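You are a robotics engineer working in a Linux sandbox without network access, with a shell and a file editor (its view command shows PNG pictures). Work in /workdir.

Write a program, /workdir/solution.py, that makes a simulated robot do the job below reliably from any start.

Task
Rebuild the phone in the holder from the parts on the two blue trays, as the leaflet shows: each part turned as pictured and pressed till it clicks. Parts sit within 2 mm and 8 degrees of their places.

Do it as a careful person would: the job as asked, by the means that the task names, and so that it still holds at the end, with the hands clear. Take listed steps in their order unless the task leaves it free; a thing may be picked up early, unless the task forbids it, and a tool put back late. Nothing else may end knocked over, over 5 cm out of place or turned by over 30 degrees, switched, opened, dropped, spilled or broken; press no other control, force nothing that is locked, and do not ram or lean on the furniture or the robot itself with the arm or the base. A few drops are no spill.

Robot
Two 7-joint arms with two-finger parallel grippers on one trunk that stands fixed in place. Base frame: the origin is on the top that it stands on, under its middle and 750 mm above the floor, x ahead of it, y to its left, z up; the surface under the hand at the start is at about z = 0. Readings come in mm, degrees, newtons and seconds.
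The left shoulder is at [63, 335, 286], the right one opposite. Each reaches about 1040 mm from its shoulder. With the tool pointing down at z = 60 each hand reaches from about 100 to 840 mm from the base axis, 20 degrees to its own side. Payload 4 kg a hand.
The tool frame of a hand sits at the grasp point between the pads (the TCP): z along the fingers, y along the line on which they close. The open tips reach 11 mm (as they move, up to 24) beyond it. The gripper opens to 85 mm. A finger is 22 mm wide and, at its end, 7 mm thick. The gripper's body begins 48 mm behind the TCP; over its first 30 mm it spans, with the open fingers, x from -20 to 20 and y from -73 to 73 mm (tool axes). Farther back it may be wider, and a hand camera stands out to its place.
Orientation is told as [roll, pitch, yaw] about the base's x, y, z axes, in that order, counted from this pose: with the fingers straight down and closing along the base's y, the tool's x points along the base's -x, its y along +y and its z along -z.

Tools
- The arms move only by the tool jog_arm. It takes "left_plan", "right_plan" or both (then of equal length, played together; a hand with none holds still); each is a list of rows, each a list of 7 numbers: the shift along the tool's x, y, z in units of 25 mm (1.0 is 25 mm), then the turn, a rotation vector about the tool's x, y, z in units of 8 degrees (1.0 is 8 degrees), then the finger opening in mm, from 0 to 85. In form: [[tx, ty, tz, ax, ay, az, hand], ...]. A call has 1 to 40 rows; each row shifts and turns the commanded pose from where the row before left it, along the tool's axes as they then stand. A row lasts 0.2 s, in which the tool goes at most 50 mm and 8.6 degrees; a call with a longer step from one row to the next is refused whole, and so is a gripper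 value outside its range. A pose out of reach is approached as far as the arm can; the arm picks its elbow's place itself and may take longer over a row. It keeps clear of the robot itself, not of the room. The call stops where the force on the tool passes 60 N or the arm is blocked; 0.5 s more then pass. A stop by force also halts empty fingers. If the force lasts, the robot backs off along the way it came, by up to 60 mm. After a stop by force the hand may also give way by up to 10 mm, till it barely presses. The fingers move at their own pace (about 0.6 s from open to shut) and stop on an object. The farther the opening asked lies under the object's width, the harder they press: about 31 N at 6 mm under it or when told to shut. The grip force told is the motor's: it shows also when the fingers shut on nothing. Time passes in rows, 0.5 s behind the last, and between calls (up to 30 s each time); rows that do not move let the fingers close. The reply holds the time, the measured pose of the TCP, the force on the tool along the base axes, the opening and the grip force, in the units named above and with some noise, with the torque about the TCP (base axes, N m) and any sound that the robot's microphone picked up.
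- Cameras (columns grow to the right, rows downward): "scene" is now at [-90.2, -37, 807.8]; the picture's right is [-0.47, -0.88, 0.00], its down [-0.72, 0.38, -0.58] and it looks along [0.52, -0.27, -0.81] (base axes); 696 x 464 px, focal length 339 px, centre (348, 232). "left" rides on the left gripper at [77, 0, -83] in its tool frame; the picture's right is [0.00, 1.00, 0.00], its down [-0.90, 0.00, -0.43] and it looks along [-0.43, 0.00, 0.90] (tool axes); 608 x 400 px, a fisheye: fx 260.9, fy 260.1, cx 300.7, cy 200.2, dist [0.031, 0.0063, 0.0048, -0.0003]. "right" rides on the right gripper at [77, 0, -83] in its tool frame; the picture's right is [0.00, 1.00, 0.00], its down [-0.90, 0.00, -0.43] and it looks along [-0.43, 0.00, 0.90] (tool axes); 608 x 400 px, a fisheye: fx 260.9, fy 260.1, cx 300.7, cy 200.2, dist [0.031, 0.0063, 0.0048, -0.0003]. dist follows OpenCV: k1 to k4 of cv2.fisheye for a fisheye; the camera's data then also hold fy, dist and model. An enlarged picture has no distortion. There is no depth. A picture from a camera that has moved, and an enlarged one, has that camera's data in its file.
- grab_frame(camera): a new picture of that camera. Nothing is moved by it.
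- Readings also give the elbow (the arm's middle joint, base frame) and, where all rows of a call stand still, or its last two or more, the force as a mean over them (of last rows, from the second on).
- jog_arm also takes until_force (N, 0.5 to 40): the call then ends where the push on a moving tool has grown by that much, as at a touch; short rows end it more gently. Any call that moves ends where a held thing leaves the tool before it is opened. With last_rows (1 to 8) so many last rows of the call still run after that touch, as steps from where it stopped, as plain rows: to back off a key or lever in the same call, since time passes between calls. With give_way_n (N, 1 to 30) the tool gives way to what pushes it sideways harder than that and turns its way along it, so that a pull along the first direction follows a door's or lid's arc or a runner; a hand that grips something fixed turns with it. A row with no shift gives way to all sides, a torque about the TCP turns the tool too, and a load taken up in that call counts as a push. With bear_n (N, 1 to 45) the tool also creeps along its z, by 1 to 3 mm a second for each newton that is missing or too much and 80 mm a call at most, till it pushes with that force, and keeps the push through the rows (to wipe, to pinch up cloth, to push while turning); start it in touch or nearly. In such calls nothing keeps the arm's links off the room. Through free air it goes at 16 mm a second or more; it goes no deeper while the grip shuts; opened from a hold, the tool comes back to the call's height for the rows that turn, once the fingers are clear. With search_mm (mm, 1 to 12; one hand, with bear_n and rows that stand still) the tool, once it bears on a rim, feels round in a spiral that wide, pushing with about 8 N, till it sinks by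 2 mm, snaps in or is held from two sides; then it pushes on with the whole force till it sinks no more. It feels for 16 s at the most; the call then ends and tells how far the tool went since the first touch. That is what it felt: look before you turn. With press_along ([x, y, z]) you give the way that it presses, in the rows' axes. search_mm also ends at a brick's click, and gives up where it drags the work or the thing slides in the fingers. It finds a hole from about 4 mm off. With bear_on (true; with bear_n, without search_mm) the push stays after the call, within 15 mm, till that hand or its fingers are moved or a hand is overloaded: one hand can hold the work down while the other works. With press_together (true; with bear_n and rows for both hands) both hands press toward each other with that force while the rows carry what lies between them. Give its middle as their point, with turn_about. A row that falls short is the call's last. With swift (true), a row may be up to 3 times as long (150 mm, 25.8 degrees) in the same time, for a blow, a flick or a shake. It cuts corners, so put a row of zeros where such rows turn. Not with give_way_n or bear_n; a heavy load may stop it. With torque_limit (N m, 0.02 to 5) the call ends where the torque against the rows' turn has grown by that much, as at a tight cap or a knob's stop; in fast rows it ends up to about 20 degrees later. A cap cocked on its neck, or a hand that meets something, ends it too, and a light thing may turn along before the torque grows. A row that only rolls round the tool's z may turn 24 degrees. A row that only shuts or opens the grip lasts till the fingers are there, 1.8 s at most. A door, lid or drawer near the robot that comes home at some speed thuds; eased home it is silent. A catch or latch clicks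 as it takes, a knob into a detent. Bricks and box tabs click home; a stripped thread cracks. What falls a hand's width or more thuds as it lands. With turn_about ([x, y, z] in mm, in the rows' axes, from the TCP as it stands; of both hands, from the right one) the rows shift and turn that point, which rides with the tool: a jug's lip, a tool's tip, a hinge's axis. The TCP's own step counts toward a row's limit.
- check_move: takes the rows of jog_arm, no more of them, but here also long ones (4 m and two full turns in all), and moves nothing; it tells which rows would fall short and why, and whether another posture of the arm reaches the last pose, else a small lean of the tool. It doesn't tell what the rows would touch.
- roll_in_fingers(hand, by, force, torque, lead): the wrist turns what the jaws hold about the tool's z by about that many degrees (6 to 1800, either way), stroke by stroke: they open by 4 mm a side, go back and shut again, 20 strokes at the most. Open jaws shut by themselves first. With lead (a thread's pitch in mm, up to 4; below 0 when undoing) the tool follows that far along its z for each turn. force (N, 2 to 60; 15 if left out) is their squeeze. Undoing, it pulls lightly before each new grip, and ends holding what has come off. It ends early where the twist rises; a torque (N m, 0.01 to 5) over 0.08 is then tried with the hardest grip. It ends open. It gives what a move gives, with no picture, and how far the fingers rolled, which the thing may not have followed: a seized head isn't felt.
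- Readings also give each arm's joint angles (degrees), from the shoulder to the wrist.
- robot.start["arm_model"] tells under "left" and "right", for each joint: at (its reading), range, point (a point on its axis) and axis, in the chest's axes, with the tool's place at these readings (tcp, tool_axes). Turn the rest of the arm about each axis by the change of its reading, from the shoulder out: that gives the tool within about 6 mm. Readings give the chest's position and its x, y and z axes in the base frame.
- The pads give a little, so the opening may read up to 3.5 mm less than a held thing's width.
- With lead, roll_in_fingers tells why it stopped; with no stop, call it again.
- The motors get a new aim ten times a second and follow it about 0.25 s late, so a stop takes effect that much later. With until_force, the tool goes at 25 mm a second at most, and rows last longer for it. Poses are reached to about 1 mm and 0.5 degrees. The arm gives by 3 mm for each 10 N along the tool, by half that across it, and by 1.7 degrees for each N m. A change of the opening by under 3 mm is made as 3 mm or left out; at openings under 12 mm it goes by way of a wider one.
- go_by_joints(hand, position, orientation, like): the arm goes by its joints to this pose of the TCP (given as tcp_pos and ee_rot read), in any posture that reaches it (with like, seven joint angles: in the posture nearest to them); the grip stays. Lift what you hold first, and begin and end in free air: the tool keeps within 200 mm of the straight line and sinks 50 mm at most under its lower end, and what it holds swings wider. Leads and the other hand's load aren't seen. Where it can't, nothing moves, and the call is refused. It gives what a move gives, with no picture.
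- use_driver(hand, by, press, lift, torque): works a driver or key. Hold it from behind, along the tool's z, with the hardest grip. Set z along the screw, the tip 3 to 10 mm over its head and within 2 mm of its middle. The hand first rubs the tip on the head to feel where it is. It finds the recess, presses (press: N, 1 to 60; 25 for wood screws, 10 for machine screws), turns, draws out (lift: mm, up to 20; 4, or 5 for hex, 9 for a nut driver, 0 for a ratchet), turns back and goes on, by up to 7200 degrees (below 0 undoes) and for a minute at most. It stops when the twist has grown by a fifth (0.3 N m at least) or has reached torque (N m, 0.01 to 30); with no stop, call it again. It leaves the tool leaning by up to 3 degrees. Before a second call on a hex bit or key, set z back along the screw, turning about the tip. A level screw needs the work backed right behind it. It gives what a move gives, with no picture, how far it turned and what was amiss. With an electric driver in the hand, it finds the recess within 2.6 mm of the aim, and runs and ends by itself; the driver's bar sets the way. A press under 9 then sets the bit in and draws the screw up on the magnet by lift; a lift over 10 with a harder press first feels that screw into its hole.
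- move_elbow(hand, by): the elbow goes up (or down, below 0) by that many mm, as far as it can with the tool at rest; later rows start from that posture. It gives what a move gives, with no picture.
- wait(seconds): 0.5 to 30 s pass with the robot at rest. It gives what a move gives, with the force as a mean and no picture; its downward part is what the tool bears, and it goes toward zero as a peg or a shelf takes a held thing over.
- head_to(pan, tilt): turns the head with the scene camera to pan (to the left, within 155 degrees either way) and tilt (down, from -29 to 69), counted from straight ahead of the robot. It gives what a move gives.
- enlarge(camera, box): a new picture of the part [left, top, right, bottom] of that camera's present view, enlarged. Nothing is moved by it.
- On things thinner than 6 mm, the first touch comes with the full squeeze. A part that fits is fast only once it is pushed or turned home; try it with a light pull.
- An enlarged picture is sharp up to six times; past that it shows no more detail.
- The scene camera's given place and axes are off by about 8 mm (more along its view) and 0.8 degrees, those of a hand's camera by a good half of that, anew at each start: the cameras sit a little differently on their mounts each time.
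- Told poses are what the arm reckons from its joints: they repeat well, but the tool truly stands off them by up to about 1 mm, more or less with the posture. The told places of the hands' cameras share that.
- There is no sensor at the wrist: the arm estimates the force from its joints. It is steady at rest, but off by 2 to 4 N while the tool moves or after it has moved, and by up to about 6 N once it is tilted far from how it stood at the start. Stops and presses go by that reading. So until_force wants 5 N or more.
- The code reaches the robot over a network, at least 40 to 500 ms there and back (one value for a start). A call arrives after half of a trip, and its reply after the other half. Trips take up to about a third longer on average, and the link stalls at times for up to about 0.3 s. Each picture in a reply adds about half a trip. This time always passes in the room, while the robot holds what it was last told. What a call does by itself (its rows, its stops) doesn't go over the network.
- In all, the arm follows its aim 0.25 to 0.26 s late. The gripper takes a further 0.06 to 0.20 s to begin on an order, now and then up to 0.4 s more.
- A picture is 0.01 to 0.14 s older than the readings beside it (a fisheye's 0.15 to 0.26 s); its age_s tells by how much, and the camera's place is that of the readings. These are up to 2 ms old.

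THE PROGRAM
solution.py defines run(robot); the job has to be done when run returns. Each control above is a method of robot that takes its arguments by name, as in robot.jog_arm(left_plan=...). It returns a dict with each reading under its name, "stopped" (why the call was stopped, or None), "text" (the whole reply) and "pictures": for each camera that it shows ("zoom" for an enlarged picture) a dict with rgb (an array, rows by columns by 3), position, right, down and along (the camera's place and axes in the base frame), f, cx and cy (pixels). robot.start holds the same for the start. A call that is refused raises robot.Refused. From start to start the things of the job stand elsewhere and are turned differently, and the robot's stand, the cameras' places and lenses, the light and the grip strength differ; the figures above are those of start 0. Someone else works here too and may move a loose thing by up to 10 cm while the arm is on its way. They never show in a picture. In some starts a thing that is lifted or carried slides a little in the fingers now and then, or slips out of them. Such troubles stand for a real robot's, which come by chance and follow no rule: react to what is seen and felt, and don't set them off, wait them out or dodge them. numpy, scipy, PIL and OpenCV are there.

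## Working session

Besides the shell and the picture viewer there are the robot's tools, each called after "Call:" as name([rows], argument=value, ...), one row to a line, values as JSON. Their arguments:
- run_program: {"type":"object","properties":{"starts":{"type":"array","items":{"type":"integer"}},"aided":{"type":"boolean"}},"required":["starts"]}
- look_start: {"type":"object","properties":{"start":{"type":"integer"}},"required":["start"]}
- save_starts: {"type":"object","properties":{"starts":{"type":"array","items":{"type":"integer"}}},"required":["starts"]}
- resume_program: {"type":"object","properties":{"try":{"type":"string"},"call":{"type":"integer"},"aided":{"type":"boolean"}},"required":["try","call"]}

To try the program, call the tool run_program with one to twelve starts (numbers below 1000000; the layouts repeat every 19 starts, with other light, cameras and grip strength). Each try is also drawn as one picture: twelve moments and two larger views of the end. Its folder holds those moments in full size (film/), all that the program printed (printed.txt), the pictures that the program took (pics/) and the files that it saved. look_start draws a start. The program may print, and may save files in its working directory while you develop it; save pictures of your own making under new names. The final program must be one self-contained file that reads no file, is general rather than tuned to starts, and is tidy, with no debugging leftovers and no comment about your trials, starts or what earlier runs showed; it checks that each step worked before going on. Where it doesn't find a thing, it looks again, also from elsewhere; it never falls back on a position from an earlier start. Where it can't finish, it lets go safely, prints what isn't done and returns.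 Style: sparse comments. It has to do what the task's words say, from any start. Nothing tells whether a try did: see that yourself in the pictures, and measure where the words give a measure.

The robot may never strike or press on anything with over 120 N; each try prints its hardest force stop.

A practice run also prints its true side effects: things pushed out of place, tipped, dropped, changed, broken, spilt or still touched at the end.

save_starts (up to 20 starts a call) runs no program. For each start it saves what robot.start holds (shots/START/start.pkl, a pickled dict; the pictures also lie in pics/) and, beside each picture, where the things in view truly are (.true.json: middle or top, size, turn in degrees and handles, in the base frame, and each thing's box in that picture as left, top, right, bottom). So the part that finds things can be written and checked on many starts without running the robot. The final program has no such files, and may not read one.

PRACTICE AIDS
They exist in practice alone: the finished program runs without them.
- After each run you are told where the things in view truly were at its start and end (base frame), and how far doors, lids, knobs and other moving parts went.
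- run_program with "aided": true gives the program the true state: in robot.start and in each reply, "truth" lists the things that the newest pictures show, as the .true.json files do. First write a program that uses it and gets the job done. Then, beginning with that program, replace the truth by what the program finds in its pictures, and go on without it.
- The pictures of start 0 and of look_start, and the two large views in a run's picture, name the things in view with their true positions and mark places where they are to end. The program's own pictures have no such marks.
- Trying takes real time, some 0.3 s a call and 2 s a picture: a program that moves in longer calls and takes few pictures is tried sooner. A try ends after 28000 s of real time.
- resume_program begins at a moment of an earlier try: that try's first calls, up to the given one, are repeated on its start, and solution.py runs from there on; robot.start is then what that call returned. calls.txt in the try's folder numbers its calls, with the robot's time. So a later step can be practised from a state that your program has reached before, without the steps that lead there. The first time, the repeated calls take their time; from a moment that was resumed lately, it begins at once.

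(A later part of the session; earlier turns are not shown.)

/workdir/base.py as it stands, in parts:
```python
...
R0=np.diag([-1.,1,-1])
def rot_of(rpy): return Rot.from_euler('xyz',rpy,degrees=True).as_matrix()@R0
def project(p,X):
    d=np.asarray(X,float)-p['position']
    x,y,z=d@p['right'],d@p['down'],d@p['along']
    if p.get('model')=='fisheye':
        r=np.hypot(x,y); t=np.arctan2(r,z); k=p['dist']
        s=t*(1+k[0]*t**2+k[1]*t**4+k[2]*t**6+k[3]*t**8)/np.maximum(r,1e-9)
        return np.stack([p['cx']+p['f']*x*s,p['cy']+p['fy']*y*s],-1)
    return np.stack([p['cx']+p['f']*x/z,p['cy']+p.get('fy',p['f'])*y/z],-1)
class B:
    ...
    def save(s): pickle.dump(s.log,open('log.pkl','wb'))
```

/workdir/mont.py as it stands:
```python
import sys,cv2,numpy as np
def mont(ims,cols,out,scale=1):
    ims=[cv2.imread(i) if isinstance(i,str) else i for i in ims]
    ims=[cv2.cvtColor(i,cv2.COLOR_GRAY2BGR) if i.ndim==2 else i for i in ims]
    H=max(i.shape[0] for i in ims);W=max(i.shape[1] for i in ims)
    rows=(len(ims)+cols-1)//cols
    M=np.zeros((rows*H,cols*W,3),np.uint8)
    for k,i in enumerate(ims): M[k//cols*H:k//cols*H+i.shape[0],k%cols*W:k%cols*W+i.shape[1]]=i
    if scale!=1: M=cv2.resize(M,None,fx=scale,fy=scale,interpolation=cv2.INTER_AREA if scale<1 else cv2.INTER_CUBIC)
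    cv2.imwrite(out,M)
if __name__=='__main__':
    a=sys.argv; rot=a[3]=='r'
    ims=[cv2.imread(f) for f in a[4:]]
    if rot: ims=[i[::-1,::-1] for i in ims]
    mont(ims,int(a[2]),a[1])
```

View /workdir/tmp/a.png

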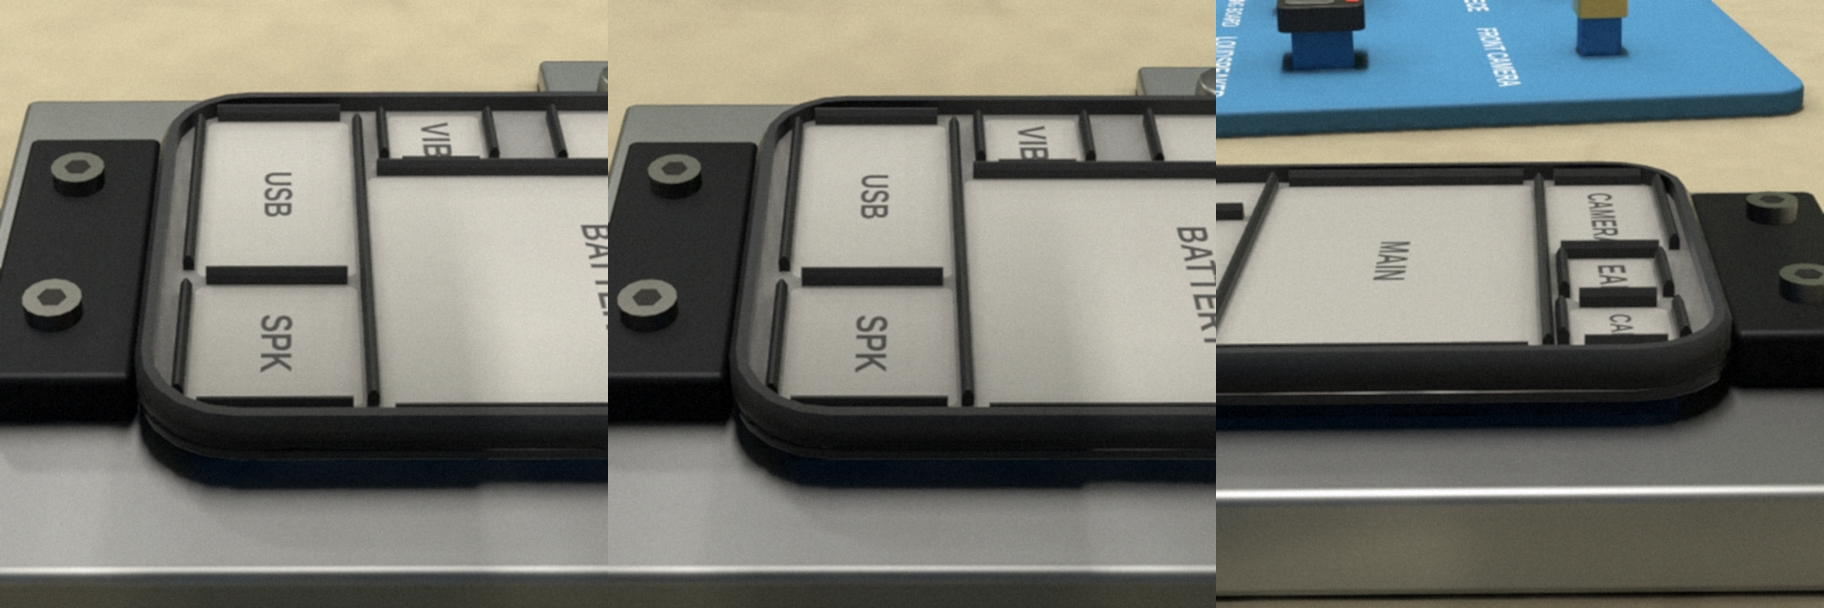

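View /workdir/tmp/b.png

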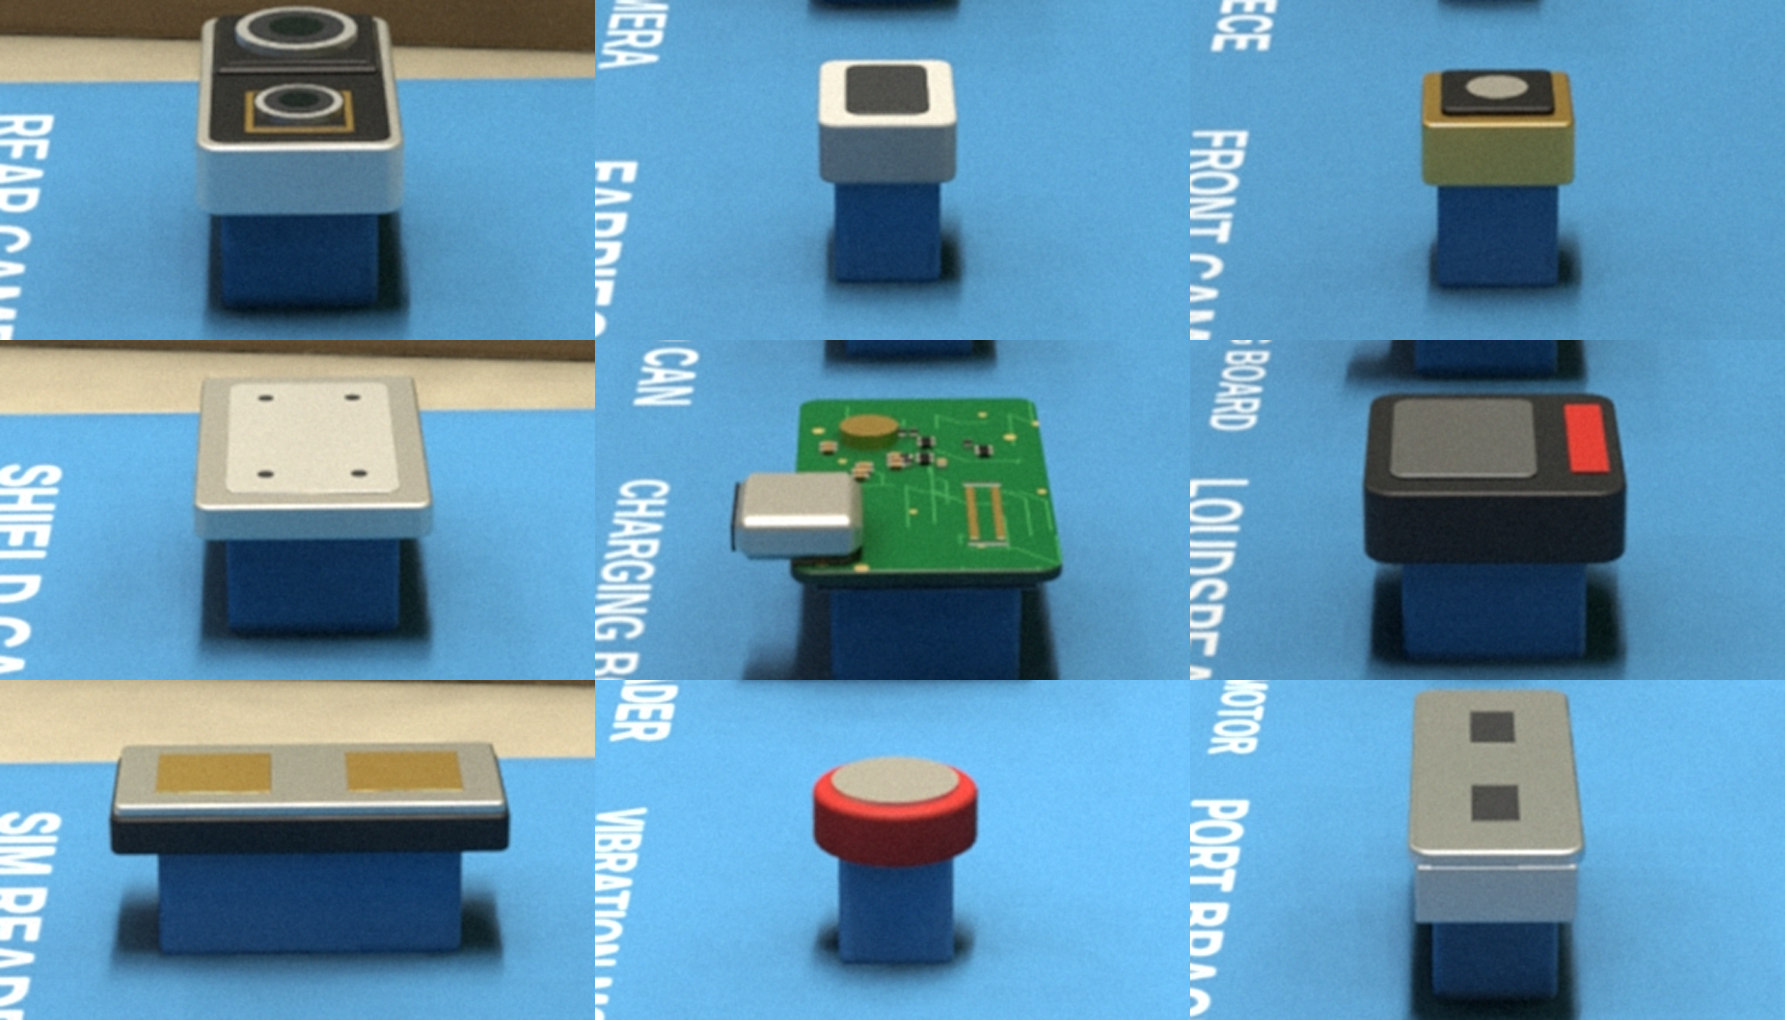

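View /workdir/tmp/c.png

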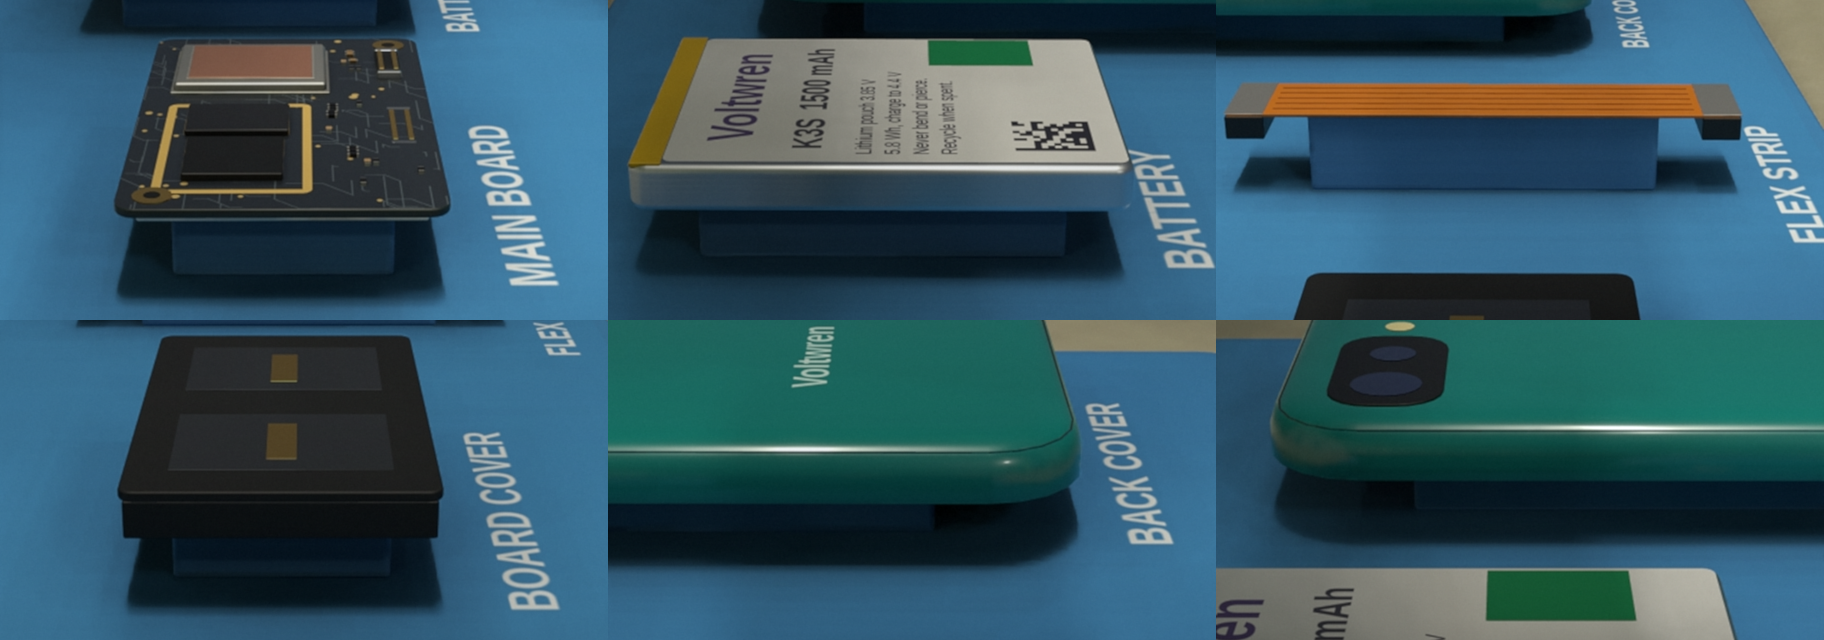

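```bash
cd /workdir
cat > kin.py <<'EOF'
import numpy as np,pickle
from base import *
np.set_printoptions(precision=1,suppress=True,linewidth=200)
class Kin:
    def __init__(s,start,h):
        m=start['arm_model'][h]; s.q0=np.radians(m['at']); s.p=np.array(m['point'])+start['chest position']; s.a=np.array(m['axis']); s.a/=np.linalg.norm(s.a,axis=1)[:,None]
        s.t=np.array(m['tcp'])+start['chest position']; s.R=np.array(m['tool_axes']).T; s.lim=np.radians(m['range'])
    def fk(s,q):
        R=np.eye(3); t=np.zeros(3); P=[];A=[]
        for p,a,d in zip(s.p,s.a,q-s.q0):
            P.append(R@p+t);A.append(R@a)
            Q=cv2.Rodrigues(a*d)[0]; t=t+R@(p-Q@p); R=R@Q
        return R@s.t+t,R@s.R,np.array(P),np.array(A)
    def J(s,q):
        t,R,P,A=s.fk(q); return np.vstack([np.cross(A,t-P).T,A.T]),t,R
    def step(s,q,t1,R1,W=np.ones(7),it=4):
        for i in range(it):
            J,t,R=s.J(q); e=np.r_[t1-t,cv2.Rodrigues(R1@R.T)[0].ravel()]
            q=q+W*(np.linalg.pinv(J*W)@e)
        return q
    def line(s,q,t1,R1,n=20,**k):
        t,R=s.fk(q)[:2]; rv=cv2.Rodrigues(R.T@R1)[0]
        for i in range(1,n+1): q=s.step(q,t+(t1-t)*i/n,R@cv2.Rodrigues(rv*i/n)[0],**k)
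        return q
if __name__=='__main__':
    st=pickle.load(open('shots/11/start.pkl','rb')); K=Kin(st,'right'); print(np.degrees(K.q0))
    for run in ('005','006','009'):
        L=pickle.load(open(f'runs/{run}_start11/log.pkl','rb')); q=None
        for t,c,p,r in L[:26:2 if run=='005' else 1]:
            q1=np.radians(r['right_joint angles'])
            if q is not None:
                qq=K.line(q,np.array(r['right_tcp_pos']),rot_of(r['right_ee_rot']))
                print(np.array(r['right_tcp_pos']),np.array(r['right_ee_rot']),np.degrees(q1),np.degrees(qq-q1),K.fk(q1)[0]-r['right_tcp_pos'])
            q=q1
        print()
EOF
python3 kin.py
```

```text
[-20.8  32.4 -56.   88.3  27.5  74.2 141.3]
[ 445.4 -114.7  296.1] [  0.2 -24.9   4.9] [-12.8  12.2 -60.1 107.2  34.2  51.5 121.9] [-0.4 -0.  -0.4  0.1  0.1 -0.1 -0.1] [ 0.2  0.2 -0. ]
[ 453.8 -212.9  296.5] [  0.  -24.9   5. ] [-39.8   2.4 -62.3 113.2  13.8  42.5 154.6] [ 0.  -0.   0.1  0.  -0.1 -0.   0.2] [ 0.3 -0.1  0.2]
[ 463.3 -313.1  296.4] [ -0.2 -25.3   5. ] [ -76.7   24.1 -101.   115.    40.6   50.2  143.6] [ 24.9 -25.4  50.1   0.3 -45.6  -9.8  45.2] [-0.   0.6 -0.2]
[409.4 -16.7 222.7] [ -0.3 -24.9   5.4] [ 12.6  27.3 -57.5 108.2  56.1  56.9  88. ] [-0.   0.1 -0.2  0.1  0.1  0.1 -0.1] [ 0.9 -0.6  0.4]
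[ 418.9 -116.   223.2] [  0.2 -25.2   4.8] [-10.5  18.7 -64.2 119.4  52.2  45.2  99.1] [ 0.5 -0.5  1.   0.1 -0.6 -0.5  0.6] [0.7 0.6 0.6]
[ 427.3 -216.   223.4] [  0.2 -24.8   4.6] [-43.4  13.1 -75.7 125.9  42.6  34.6 123. ] [-0.3  0.3 -0.6  0.1  0.6  0.2 -0.7] [0.2 0.1 0.3]
[ 437.9 -315.7  224. ] [ -0.5 -25.    5.5] [-72.9  19.1 -88.5 127.5  43.1  33.1 141.2] [ 0.  -0.  -0.   0.1  0.2 -0.  -0.2] [0.1 0.1 0.1]
[383.6 -18.  150.5] [  0.2 -25.    4.7] [ 21.2  31.6 -49.9 117.6  67.6  49.6  70.3] [-0.3  0.3 -0.6 -0.1  0.2  0.4 -0.2] [ 0.5 -0.4  0.5]
[ 392.5 -118.   150.8] [  0.  -24.9   5. ] [  3.9  23.5 -51.7 129.7  70.1  38.2  75.9] [ 0.6 -0.2  0.8 -0.  -0.2 -0.3  0.1] [ 0.1 -0.3  0.2]
[ 401.9 -218.9  150.1] [  0.1 -25.    5. ] [-17.3  16.2 -50.  137.9  72.3  23.3  89.9] [-0.3  0.1 -0.4  0.1  0.5  0.1 -0.5] [0.1 0.  0.1]
[ 409.9 -316.7  149.8] [  0.1 -24.9   5. ] [-45.   15.  -52.7 140.   65.3  12.6 118.7] [-0.4  0.1 -0.6  0.   0.4  0.2 -0.4] [ 0.3 -0.2  0.1]

[372.4 -37.4  72. ] [ 0.1 25.2  0.1] [  7.5  57.9 -48.5  86.3  23.1  69.7 122.3] [-0.  -0.   0.   0.1  0.  -0.1 -0. ] [0.3 0.4 0.4]
[333.6 -36.6  72.7] [ 0.2 25.   0.1] [  7.9  55.4 -49.3  93.5  22.5  64.6 118.8] [-0.  -0.   0.   0.2  0.  -0.2 -0. ] [0.2 0.5 0.5]
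[293.5 -37.3  71.9] [-0.1 24.7 -0.1] [  9.   53.  -49.9 100.5  22.1  59.3 114.8] [-0.  -0.   0.1  0.1 -0.  -0.1  0.1] [-0.   0.6  0.5]
[253.3 -37.1  72.1] [ 0.  25.3 -0.1] [ 10.2  51.4 -50.8 106.3  21.2  54.7 111.5] [ 0.1 -0.   0.1  0.1 -0.  -0.1  0. ] [0.4 0.5 0.3]
[322.7 -36.4 111. ] [ 0.1 24.7  0. ] [  6.9  51.3 -52.1  94.1  20.4  67.6 117.5] [ 0.1 -0.1  0.2  0.1 -0.1 -0.1  0.1] [0.5 0.4 0.5]
[377.9 220.   57. ] [-0.2 25.3 -0.1] [ 42.7  78.3 -45.   27.4  22.2  94.4 118.8] [-0.1  0.  -0.3  0.   0.3  0.  -0.1] [-0.4  0.3 -0.1]
[385.7 157.3  57.9] [ 0.  25.  -0.1] [ 32.6  71.6 -45.5  48.1  22.   84.6 118.1] [-0.1  0.  -0.4  0.2  0.3 -0.1 -0.2] [ 0.2  0.1 -0.2]
[391.6  98.2  57.1] [ 0.  25.1  0. ] [ 24.8  67.5 -45.9  60.9  22.3  79.1 119.3] [-0.1  0.1 -0.2 -0.   0.1  0.  -0. ] [ 0.2 -0.2 -0.1]
[321.1 214.5  55.1] [ 0.1 24.8  0.1] [ 40.4  72.  -45.2  47.2  20.7  81.9 112. ] [-0.1  0.  -0.3  0.2  0.3 -0.  -0.2] [0.1 0.5 0.1]
[327.2 151.3  58.4] [ 0.2 24.8  0.1] [ 31.9  66.6 -45.9  62.9  20.7  75.  112.5] [-0.1  0.  -0.2  0.1  0.2 -0.1 -0.1] [0.1 0.3 0.4]
[336.1  92.   58.8] [-0.3 25.4 -0.1] [ 24.6  63.5 -46.4  72.8  20.9  71.6 114.5] [-0. -0. -0.  0.  0.  0. -0.] [ 0.1  0.2 -0.2]
[266.6 208.4  56.1] [-0.1 25.1  0. ] [ 40.5  68.1 -45.6  59.   19.6  74.3 106.7] [-0.   0.  -0.1  0.2  0.  -0.2 -0.1] [1.  0.  0.5]
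[273.7 145.7  57.1] [ 0.1 24.9  0. ] [ 32.6  63.4 -46.4  73.3  19.9  67.6 107.6] [-0.1 -0.  -0.   0.   0.  -0.  -0.1] [-0.4  0.2 -0.2]
[279.9  85.9  56.5] [ 0.1 24.9  0. ] [ 25.3  59.9 -47.1  84.   20.4  63.1 109.3] [-0.  -0.   0.1  0.1  0.  -0.1  0. ] [-0.1  0.6  0.4]
[ 320.9 -195.3   57.1] [ 0. 25.  0.] [-12.5  50.6 -48.4 111.4  27.3  57.7 129.1] [ 0.4 -0.3  0.6  0.  -0.5 -0.2  0.5] [ 0.3 -0.  -0.1]
[ 322.3 -273.2   58.1] [ 0.1 25.   0. ] [-23.6  49.  -48.  114.7  30.3  58.7 136.9] [ 0.  -0.1  0.2  0.  -0.1 -0.   0.2] [0.1 0.7 0.1]
[ 232.5 -268.5   56.8] [-0.3 24.8  0. ] [-22.9  44.2 -48.9 131.   31.3  46.8 129. ] [ 0.2 -0.2  0.3  0.1 -0.2 -0.2  0.2] [0.1 0.1 0.2]
[ 236.4 -190.6   56.3] [ 0.3 25.2  0.2] [-10.7  46.9 -50.3 125.8  27.5  46.6 120.9] [ 0.2 -0.2  0.3  0.  -0.3 -0.2  0.3] [-0.1 -0.2 -0. ]
[ 273.6 -352.3   59. ] [-0.1 24.9  0. ] [-37.3  45.6 -48.4 124.4  35.4  55.7 142.4] [ 0.4 -0.3  0.6  0.1 -0.3 -0.3  0.5] [0.6 0.3 0.1]
[ 244.9 -352.4   74.8] [-0.1  5.1  0.1] [-50.2  31.4 -59.6 145.2  51.2  34.5 126.6] [ 4.9 -4.1  8.5  0.2 -6.  -4.5  8. ] [0.2 0.6 0.1]
[ 245.1 -352.3   74.7] [-0.1  5.2  0. ] [-50.2  31.4 -59.6 145.1  51.1  34.6 126.7] [ 0.   0.1  0.1  0.   0.1  0.  -0.1] [0.5 0.3 0.4]
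[ 245.1 -352.4   74.8] [-0.1  5.1  0. ] [-50.2  31.4 -59.6 145.1  51.1  34.6 126.7] [-0.  -0.   0.1  0.1  0.1 -0.1 -0.1] [0.5 0.4 0.3]
[ 245.1 -352.3   74.8] [-0.1  5.1  0. ] [-50.2  31.4 -59.6 145.1  51.1  34.6 126.7] [ 0.  -0.   0.1  0.1  0.1 -0.1 -0.1] [0.5 0.3 0.3]
[ 244.9 -351.    75.8] [-0.1  5.2  0. ] [-53.6  36.  -67.3 144.9  55.5  40.1 119.7] [ 3.5 -4.7  7.4  0.2 -4.8 -5.4  7. ] [0.8 0.  0.2]
[ 245.2 -351.2   76.9] [-0.6  5.1  0.1] [-53.7  36.5 -68.6 145.   56.1  41.2 118.2] [ 0.5 -0.9  1.2 -0.  -0.7 -1.   1.2] [-0.1  0.3 -0. ]

[298.9 -48.2  66.6] [0.3 0.  0. ] [ 19.7  38.4 -42.4 118.9  41.9  38.5  89.7] [ 0.  -0.1  0.1  0.  -0.  -0.1  0. ] [-0.5 -0.3 -0.4]
[343.1 -47.4  66.6] [-0.1  0.1  0.1] [ 15.8  41.3 -42.9 112.7  41.4  42.8  96.3] [ 0.1 -0.   0.1  0.1  0.1 -0.2 -0. ] [ 0.4 -0.2  0.3]
[290.3 -47.9  85.1] [-0.2 -0.1 -0.4] [ 19.1  36.  -44.9 118.6  39.2  41.3  90.2] [ 0.1  0.   0.2 -0.  -0.  -0.  -0.1] [-0.2  0.2  0.4]
[249.5 -39.1  67.3] [-0.1  0.  45.3] [ 19.9  41.6 -53.6 122.5  51.9  42.9 116.9] [ 0.1 -0.1  0.1 -0.  -0.1 -0.1  0. ] [ 0.  -0.5 -0.2]
[295.7 -39.6  66.9] [ 0.4  0.2 44.7] [ 14.4  44.3 -54.1 117.4  51.2  45.9 124.8] [-0.1 -0.   0.1  0.1 -0.1 -0.   0. ] [-0.   0.7  0.1]
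[339.  -38.8  66.6] [-0.2 -0.1 45.3] [ 11.3  46.6 -53.9 112.2  51.3  49.1 131.4] [ 0.1  0.   0.   0.   0.1 -0.  -0.1] [ 0.4 -0.4  0.2]
[288.5 -45.4  85.4] [-0.2 -0.3 44.7] [ 13.2  41.3 -56.3 118.5  49.   47.2 125.3] [-0.  -0.   0.   0.1  0.1 -0.1 -0.2] [ 0.2 -0.1  0.3]
[240.8 -34.9  67.5] [ 0.  -0.2 90.3] [ 16.3  47.7 -63.9 122.7  59.7  50.2 152.6] [ 0.  -0.   0.1  0.  -0.  -0.   0.1] [0.1 0.2 0.2]
[286.4 -36.7  66.8] [ 0.2  0.2 89.8] [ 11.5  50.1 -63.7 117.8  58.9  53.3 160.9] [-0.  -0.  -0.1  0.   0.  -0.  -0.1] [ 0.1 -0.  -0.3]
[331.1 -35.1  66.8] [ 0.2  0.2 89.8] [  8.1  52.4 -63.5 112.1  58.4  56.3 168.6] [ 0.   0.  -0.   0.1  0.  -0.  -0.1] [0.9 0.2 0.3]
[286.  -44.8  85. ] [-0.1 -0.3 90.4] [  8.7  47.7 -66.4 118.7  56.7  54.1 163.1] [ 0.   0.  -0.  -0.   0.1  0.   0. ] [-0.1 -0.2  0. ]
[251.4 -73.9  75.2] [ -0.1 -26.2  90.2] [-13.2  47.8 -67.5 144.9 107.5  23.9 127. ] [ 0.8 -1.2  1.5  0.1  1.8 -1.4 -1.8] [ 0.5 -0.1  0.3]
[252.8 -74.5  75.6] [ -0.2 -26.7  90.3] [-14.9  50.8 -70.7 145.1 106.6  27.4 128.5] [ 1.  -2.4  2.8  0.1  2.2 -3.2 -2. ] [0.4 0.3 0.1]
[341.6 -92.2  69.6] [  0.3 -42.2  89.9] [-32.3  57.  -56.2 136.  113.6   2.4 151.3] [-0.1  0.2 -0.2  0.1 -0.2  0.2  0.3] [ 0.7 -0.1 -0.2]
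[349.8 176.8  69.4] [  0.1 -41.7  95.8] [  7.9  65.2 -61.1 107.9  90.6  16.4 155.7] [ 0.4 -0.6  0.9  0.1 -0.3 -1.1 -0.2] [ 0.9 -0.4 -0.1]
[356.8 113.8  70.1] [ -0.2 -42.1  96. ] [ -1.   63.6 -60.9 115.2  94.   13.1 156.3] [ 0.  -0.1  0.   0.1  0.1 -0.  -0.1] [ 0.1  0.2 -0.2]
[361.9  54.5  70.4] [ -0.2 -42.1  96. ] [-10.5  63.4 -62.2 120.4  88.8  12.2 166.6] [ 0.4 -0.7  0.9  0.2 -0.2 -1.  -0.1] [1.1 0.5 0.4]
[293.3 170.1  67.9] [  0.3 -42.   95.9] [  8.1  69.7 -68.6 116.3 113.1  26.6 132.6] [-0.3  0.9 -1.   0.1 -0.2  1.2  0.8] [ 0.5 -0.   0.1]
[299.  108.2  71. ] [  0.2 -42.1  95.9] [ -1.1  68.7 -69.5 123.9 115.7  25.3 133.2] [ 0.   0.1 -0.   0.1  0.4  0.2 -0.4] [0.1 0.1 0.3]
[306.9  48.6  71.4] [ -0.4 -41.8  96.3] [-10.1  66.4 -68.1 129.6 117.   21.4 136. ] [-0.1  0.4 -0.5  0.1 -0.4  0.7  0.5] [0.1 0.4 0.3]
[238.  164.5  69.1] [  0.3 -41.9  95.9] [ 11.2  73.8 -74.6 123.4 122.2  38.5 120.9] [ 0.2 -0.4  0.5  0.1  0.4 -0.3 -0.8] [0.6 0.3 0.4]
[245.  102.1  69.7] [  0.  -42.4  96. ] [  2.1  73.6 -74.9 132.  126.7  38.1 119.6] [-0.   0.6 -0.5  0.1 -0.4  0.8  0.5] [0.6 0.6 0.6]
[251.2  42.4  70.1] [ -0.3 -41.7  96.3] [ -7.2  72.6 -74.9 138.5 126.8  36.5 122.7] [ 0.2 -0.6  0.5 -0.   0.6 -0.7 -0.7] [ 0.2 -0.3 -0.2]
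[319.7 217.8  80.8] [  0.1 -25.    6. ] [ 49.1  61.6 -55.5  81.8  78.   74.2  63.8] [ -5.1  12.  -21.4  -0.1  16.   17.1  -1.6] [-0.5  0.3  0.1]
[326.3 154.6  80. ] [  0.2 -25.    5.9] [ 42.2  57.5 -56.7  95.3  79.7  70.7  57.8] [ 0.1 -0.2  0.4  0.  -0.2 -0.3 -0.1] [-0.  -0.  -0.2]
```

```bash
cd /workdir
cat > vis.py <<'EOF'
import numpy as np,cv2,pickle
from scipy.spatial.transform import Rotation as Rot
from scipy.optimize import least_squares
from base import project,rot_of,R0
from mont import mont
np.set_printoptions(precision=2,suppress=True,linewidth=200)
def rz(a):
    c,s=np.cos(np.radians(a)),np.sin(np.radians(a)); return np.array([[c,-s,0],[s,c,0],[0,0,1]])
def corrected(p,m,shift=(0,0,0)):
    A=np.array([p['right'],p['down'],p['along']]).T
    U,_,V=np.linalg.svd(A); A=U@V
    B=A@Rot.from_rotvec(np.radians(m[3:6])).as_matrix()
    return dict(p,position=p['position']+A@m[:3]+shift,right=B[:,0],down=B[:,1],along=B[:,2])
def rect(p,o,yaw,z,w,h,s):
    xs=(np.arange(int(w*s))-(int(w*s)-1)/2)/s; ys=-(np.arange(int(h*s))-(int(h*s)-1)/2)/s
    X,Y=np.meshgrid(xs,ys); P=np.stack([X,Y,0*X+z],-1)@rz(yaw).T+o
    uv=project(p,P).astype(np.float32)-0.5
    return cv2.remap(p['rgb'],uv[...,0],uv[...,1],cv2.INTER_LINEAR)[:,:,::-1].copy()
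def grid(im,s,step=10):
    H,W=im.shape[:2]
    for k in range(-30,31):
        u=int(round((W-1)/2+k*step*s)); v=int(round((H-1)/2-k*step*s))
        if 0<=u<W: cv2.line(im,(u,0),(u,8),(0,255,255),1); cv2.putText(im,str(k*step),(u-8,20),0,.4,(0,0,255),1)
        if 0<=v<H: cv2.line(im,(0,v),(8,v),(0,255,255),1); cv2.putText(im,str(k*step),(10,v+4),0,.4,(0,0,255),1)
    return im
def load(run): 
    import glob
    return pickle.load(open(glob.glob(f'runs/{run}_start*')[0]+'/log.pkl','rb'))
EOF
python3 -c "
from vis import *
L=load('009'); L6=load('006')
ims=[grid(rect(L[i][2],np.array([286,-48,0]),-90,17,100,170,3.5),3.5) for i in (3,7,11,1)]+[grid(rect(L6[5][2],np.array([286,-48,0]),-90,17,100,170,3.5),3.5)]
mont(ims,5,'tmp/a.png')
"
```

```text
(no output)
```

View /workdir/tmp/a.png

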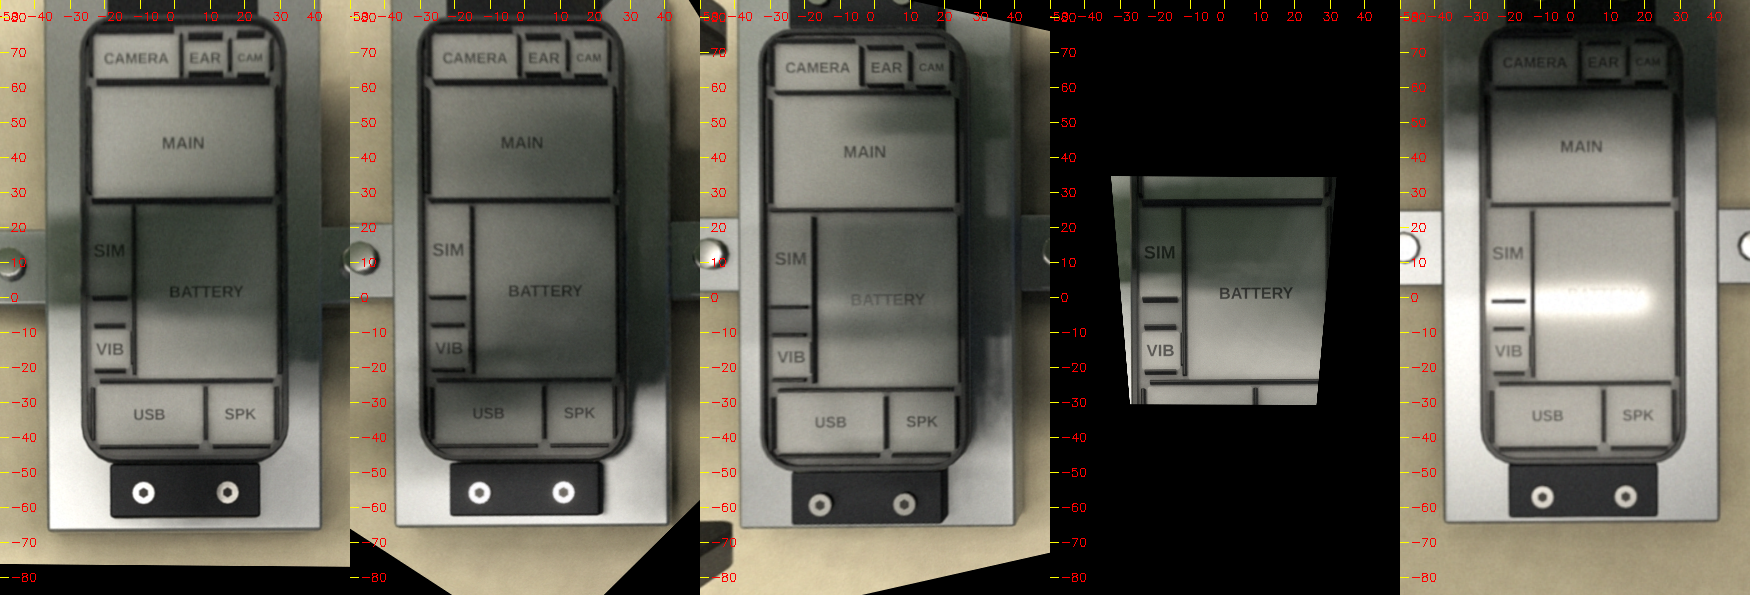

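```bash
cd /workdir; cat > ba.py <<'EOF'
from vis import *
L=load('009'); L6=load('006')
V=[l for l in L[:15]]+L6[1:6]+L6[-3:]+L[33:37]
hand=[0 if l[1]=='right' else 1 for l in V]
P=[l[2] for l in V]
O=np.array([286,-48,0.])
pts=np.array([(-11,68.3,17),(8.5,68.3,17),(21.5,68.3,17),(2.5,44,17),(-18.5,13.3,17),(9,1.5,17),(-18.3,-15,17),(-7.3,-33.5,17),(18.7,-33.3,17),(-9,-56,19),(15,-56,19),(-8.7,85.5,19),(15.3,85.5,19)],float)
size=[(21,5),(11,5),(9,5),(14,6),(11,6),(23,6),(10,6),(11,6),(11,6),(8,8),(8,8),(8,8),(8,8)]
X=pts@rz(-90).T+O
def g(i): 
    i=cv2.cvtColor(i,cv2.COLOR_BGR2GRAY).astype(np.float32); l=np.log(i+10); return cv2.GaussianBlur(l,(0,0),1)-cv2.GaussianBlur(l,(0,0),12)
def peak(R):
    _,mx,_,(u,v)=cv2.minMaxLoc(R)
    if not(0<u<R.shape[1]-1 and 0<v<R.shape[0]-1): return 0,u,v
    f=lambda a,b,c:(a-c)/(2*(a-2*b+c))
    return mx,u+f(*R[v,u-1:u+2]),v+f(*R[v-1:v+2,u])
def vis(p,x,m):
    uv=project(p,x+np.array([[-m[1],-m[0],0],[m[1],m[0],0],[m[1],-m[0],0],[-m[1],m[0],0]])/2); return (uv>0).all() and (uv<608).all()
m=np.zeros((2,6)); sh=np.zeros((len(P),3)); S=10
for it,sr in enumerate((8,3,1,1)):
    C=[corrected(p,m[h],s) for p,h,s in zip(P,hand,sh)]; obs=[]
    for j,x in enumerate(X):
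        cand=[i for i in range(len(C)) if vis(C[i],x,size[j])]
        ref=[i for i in (0,1,2,3) if i in cand][0]
        T=g(rect(C[ref],x*[1,1,0],-90,x[2],size[j][0]+4,size[j][1]+4,S))[20:-20,20:-20]
        for i in cand:
            I=g(rect(C[i],x*[1,1,0],-90,x[2],size[j][0]+2*sr,size[j][1]+2*sr,S))
            sc,u,v=peak(cv2.matchTemplate(I,T,cv2.TM_CCOEFF_NORMED))
            if sc>.7: obs.append((i,j,*project(C[i],x+rz(-90)@[u/S-sr,-(v/S-sr),0])))
    obs=np.array(obs); I=obs[:,0].astype(int);J=obs[:,1].astype(int)
    def res(z):
        mm=z[:12].reshape(2,6); XX=z[12:12+X.size].reshape(-1,3); ss=z[12+X.size:].reshape(-1,3); r=np.zeros((len(obs),2))
        for i in set(I): r[I==i]=project(corrected(P[i],mm[hand[i]],ss[i]),XX[J[I==i]])-obs[I==i,2:]
        return np.r_[r.ravel()/.3,ss.ravel()/.25,(mm[:,:3]/4).ravel(),(mm[:,3:]/.5).ravel()]
    s=least_squares(res,np.r_[m.ravel(),X.ravel(),sh.ravel()],loss='soft_l1',f_scale=2,max_nfev=40)
    m=s.x[:12].reshape(2,6); X=s.x[12:12+X.size].reshape(-1,3); sh=s.x[12+X.size:].reshape(-1,3)
    print(len(obs),np.median(abs(s.fun[:2*len(obs)]))*.3,m.ravel())
print((X-O)@rz(-90)); print(sh)
pickle.dump((m,sh,V),open('tmp/ba.pkl','wb'))
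EOF
python3 ba.py
```

```text
139 0.059075503970291265 [ 1.74 -2.07 -4.6   0.32 -0.05  0.24 -2.71 -5.5   0.19 -0.21  0.23 -0.12]
144 0.051634139865313955 [ 1.74 -2.09 -4.66  0.33 -0.05  0.21 -2.75 -5.54  0.17 -0.24  0.24 -0.14]
145 0.058310787750968984 [ 1.73 -2.11 -4.64  0.32 -0.05  0.22 -2.7  -5.43  0.12 -0.19  0.23 -0.15]
145 0.057647031440623664 [ 1.73 -2.11 -4.64  0.32 -0.05  0.22 -2.7  -5.44  0.12 -0.2   0.23 -0.14]
[[-12.79  65.05  17.6 ]
 [  7.04  64.99  17.64]
 [ 20.26  64.92  17.62]
 [  0.81  40.42  17.59]
 [-20.45  10.38  17.61]
 [  7.5   -1.78  17.62]
 [-20.15 -18.19  17.62]
 [ -9.04 -36.95  17.63]
 [ 17.42 -36.84  17.61]
 [-10.72 -60.07  20.32]
 [ 13.54 -60.18  20.32]
 [-10.08  82.32  20.1 ]
 [ 13.85  82.26  20.29]]
[[-0.12  0.05  0.04]
 [ 0.23  0.12  0.19]
 [-0.04  0.12 -0.02]
 [ 0.11  0.12 -0.16]
 [-0.22 -0.01 -0.09]
 [ 0.04 -0.17 -0.06]
 [-0.18  0.2   0.04]
 [-0.16  0.03 -0.01]
 [-0.15 -0.01  0.19]
 [ 0.09 -0.08 -0.17]
 [-0.01 -0.23 -0.02]
 [ 0.2   0.06 -0.02]
 [ 0.01  0.26  0.17]
 [ 0.08 -0.01  0.11]
 [ 0.05  0.05 -0.22]
 [-0.36 -0.53 -0.02]
 [ 0.13 -0.08  0.09]
 [ 0.   -0.11  0.01]
 [ 0.05 -0.06 -0.02]
 [ 0.36 -0.1  -0.16]
 [-0.01 -0.1   0.15]
 [ 0.01  0.18  0.08]
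 [-0.1   0.15 -0.08]
 [-0.3   0.06  0.11]
 [ 0.11 -0.05 -0.09]
 [ 0.03  0.02  0.13]
 [ 0.12 -0.02 -0.15]]
```

```bash
cd /workdir; cat > fr.py <<'EOF'
from vis import *
m,sh,V=pickle.load(open('tmp/ba.pkl','rb'))
C=[corrected(l[2],m[0 if l[1]=='right' else 1],s) for l,s in zip(V,sh)]
O=np.array([286,-48,0.])+rz(-90)@[1.65,11.08,0]; YAW=-90.2
if __name__=='__main__':
    S=12
    ims=[rect(c,O,YAW,17.6,70,136,S).astype(np.float32) for c in C]
    ok=[cv2.erode((i.sum(2)>0).astype(np.uint8),np.ones((5,5)))>0 for i in ims]
    use=[0,1,2,4,5,6,8,9,10,15,16,17,18,20,21,22,23,24,25]
    A=np.array([np.where(ok[i],ims[i].mean(2)/np.maximum(cv2.GaussianBlur(cv2.dilate(ims[i].mean(2),np.ones((41,41))),(0,0),10),1),np.nan) for i in use])
    M=np.nanpercentile(A,90,axis=0); M=np.nan_to_num(M)
    np.save('tmp/floor.npy',M)
    im=cv2.cvtColor(np.clip(M*240,0,255).astype(np.uint8),cv2.COLOR_GRAY2BGR)
    cv2.imwrite('tmp/a.png',grid(im,S,5))
EOF
python3 fr.py 2>/dev/null
```

```text
(no output)
```

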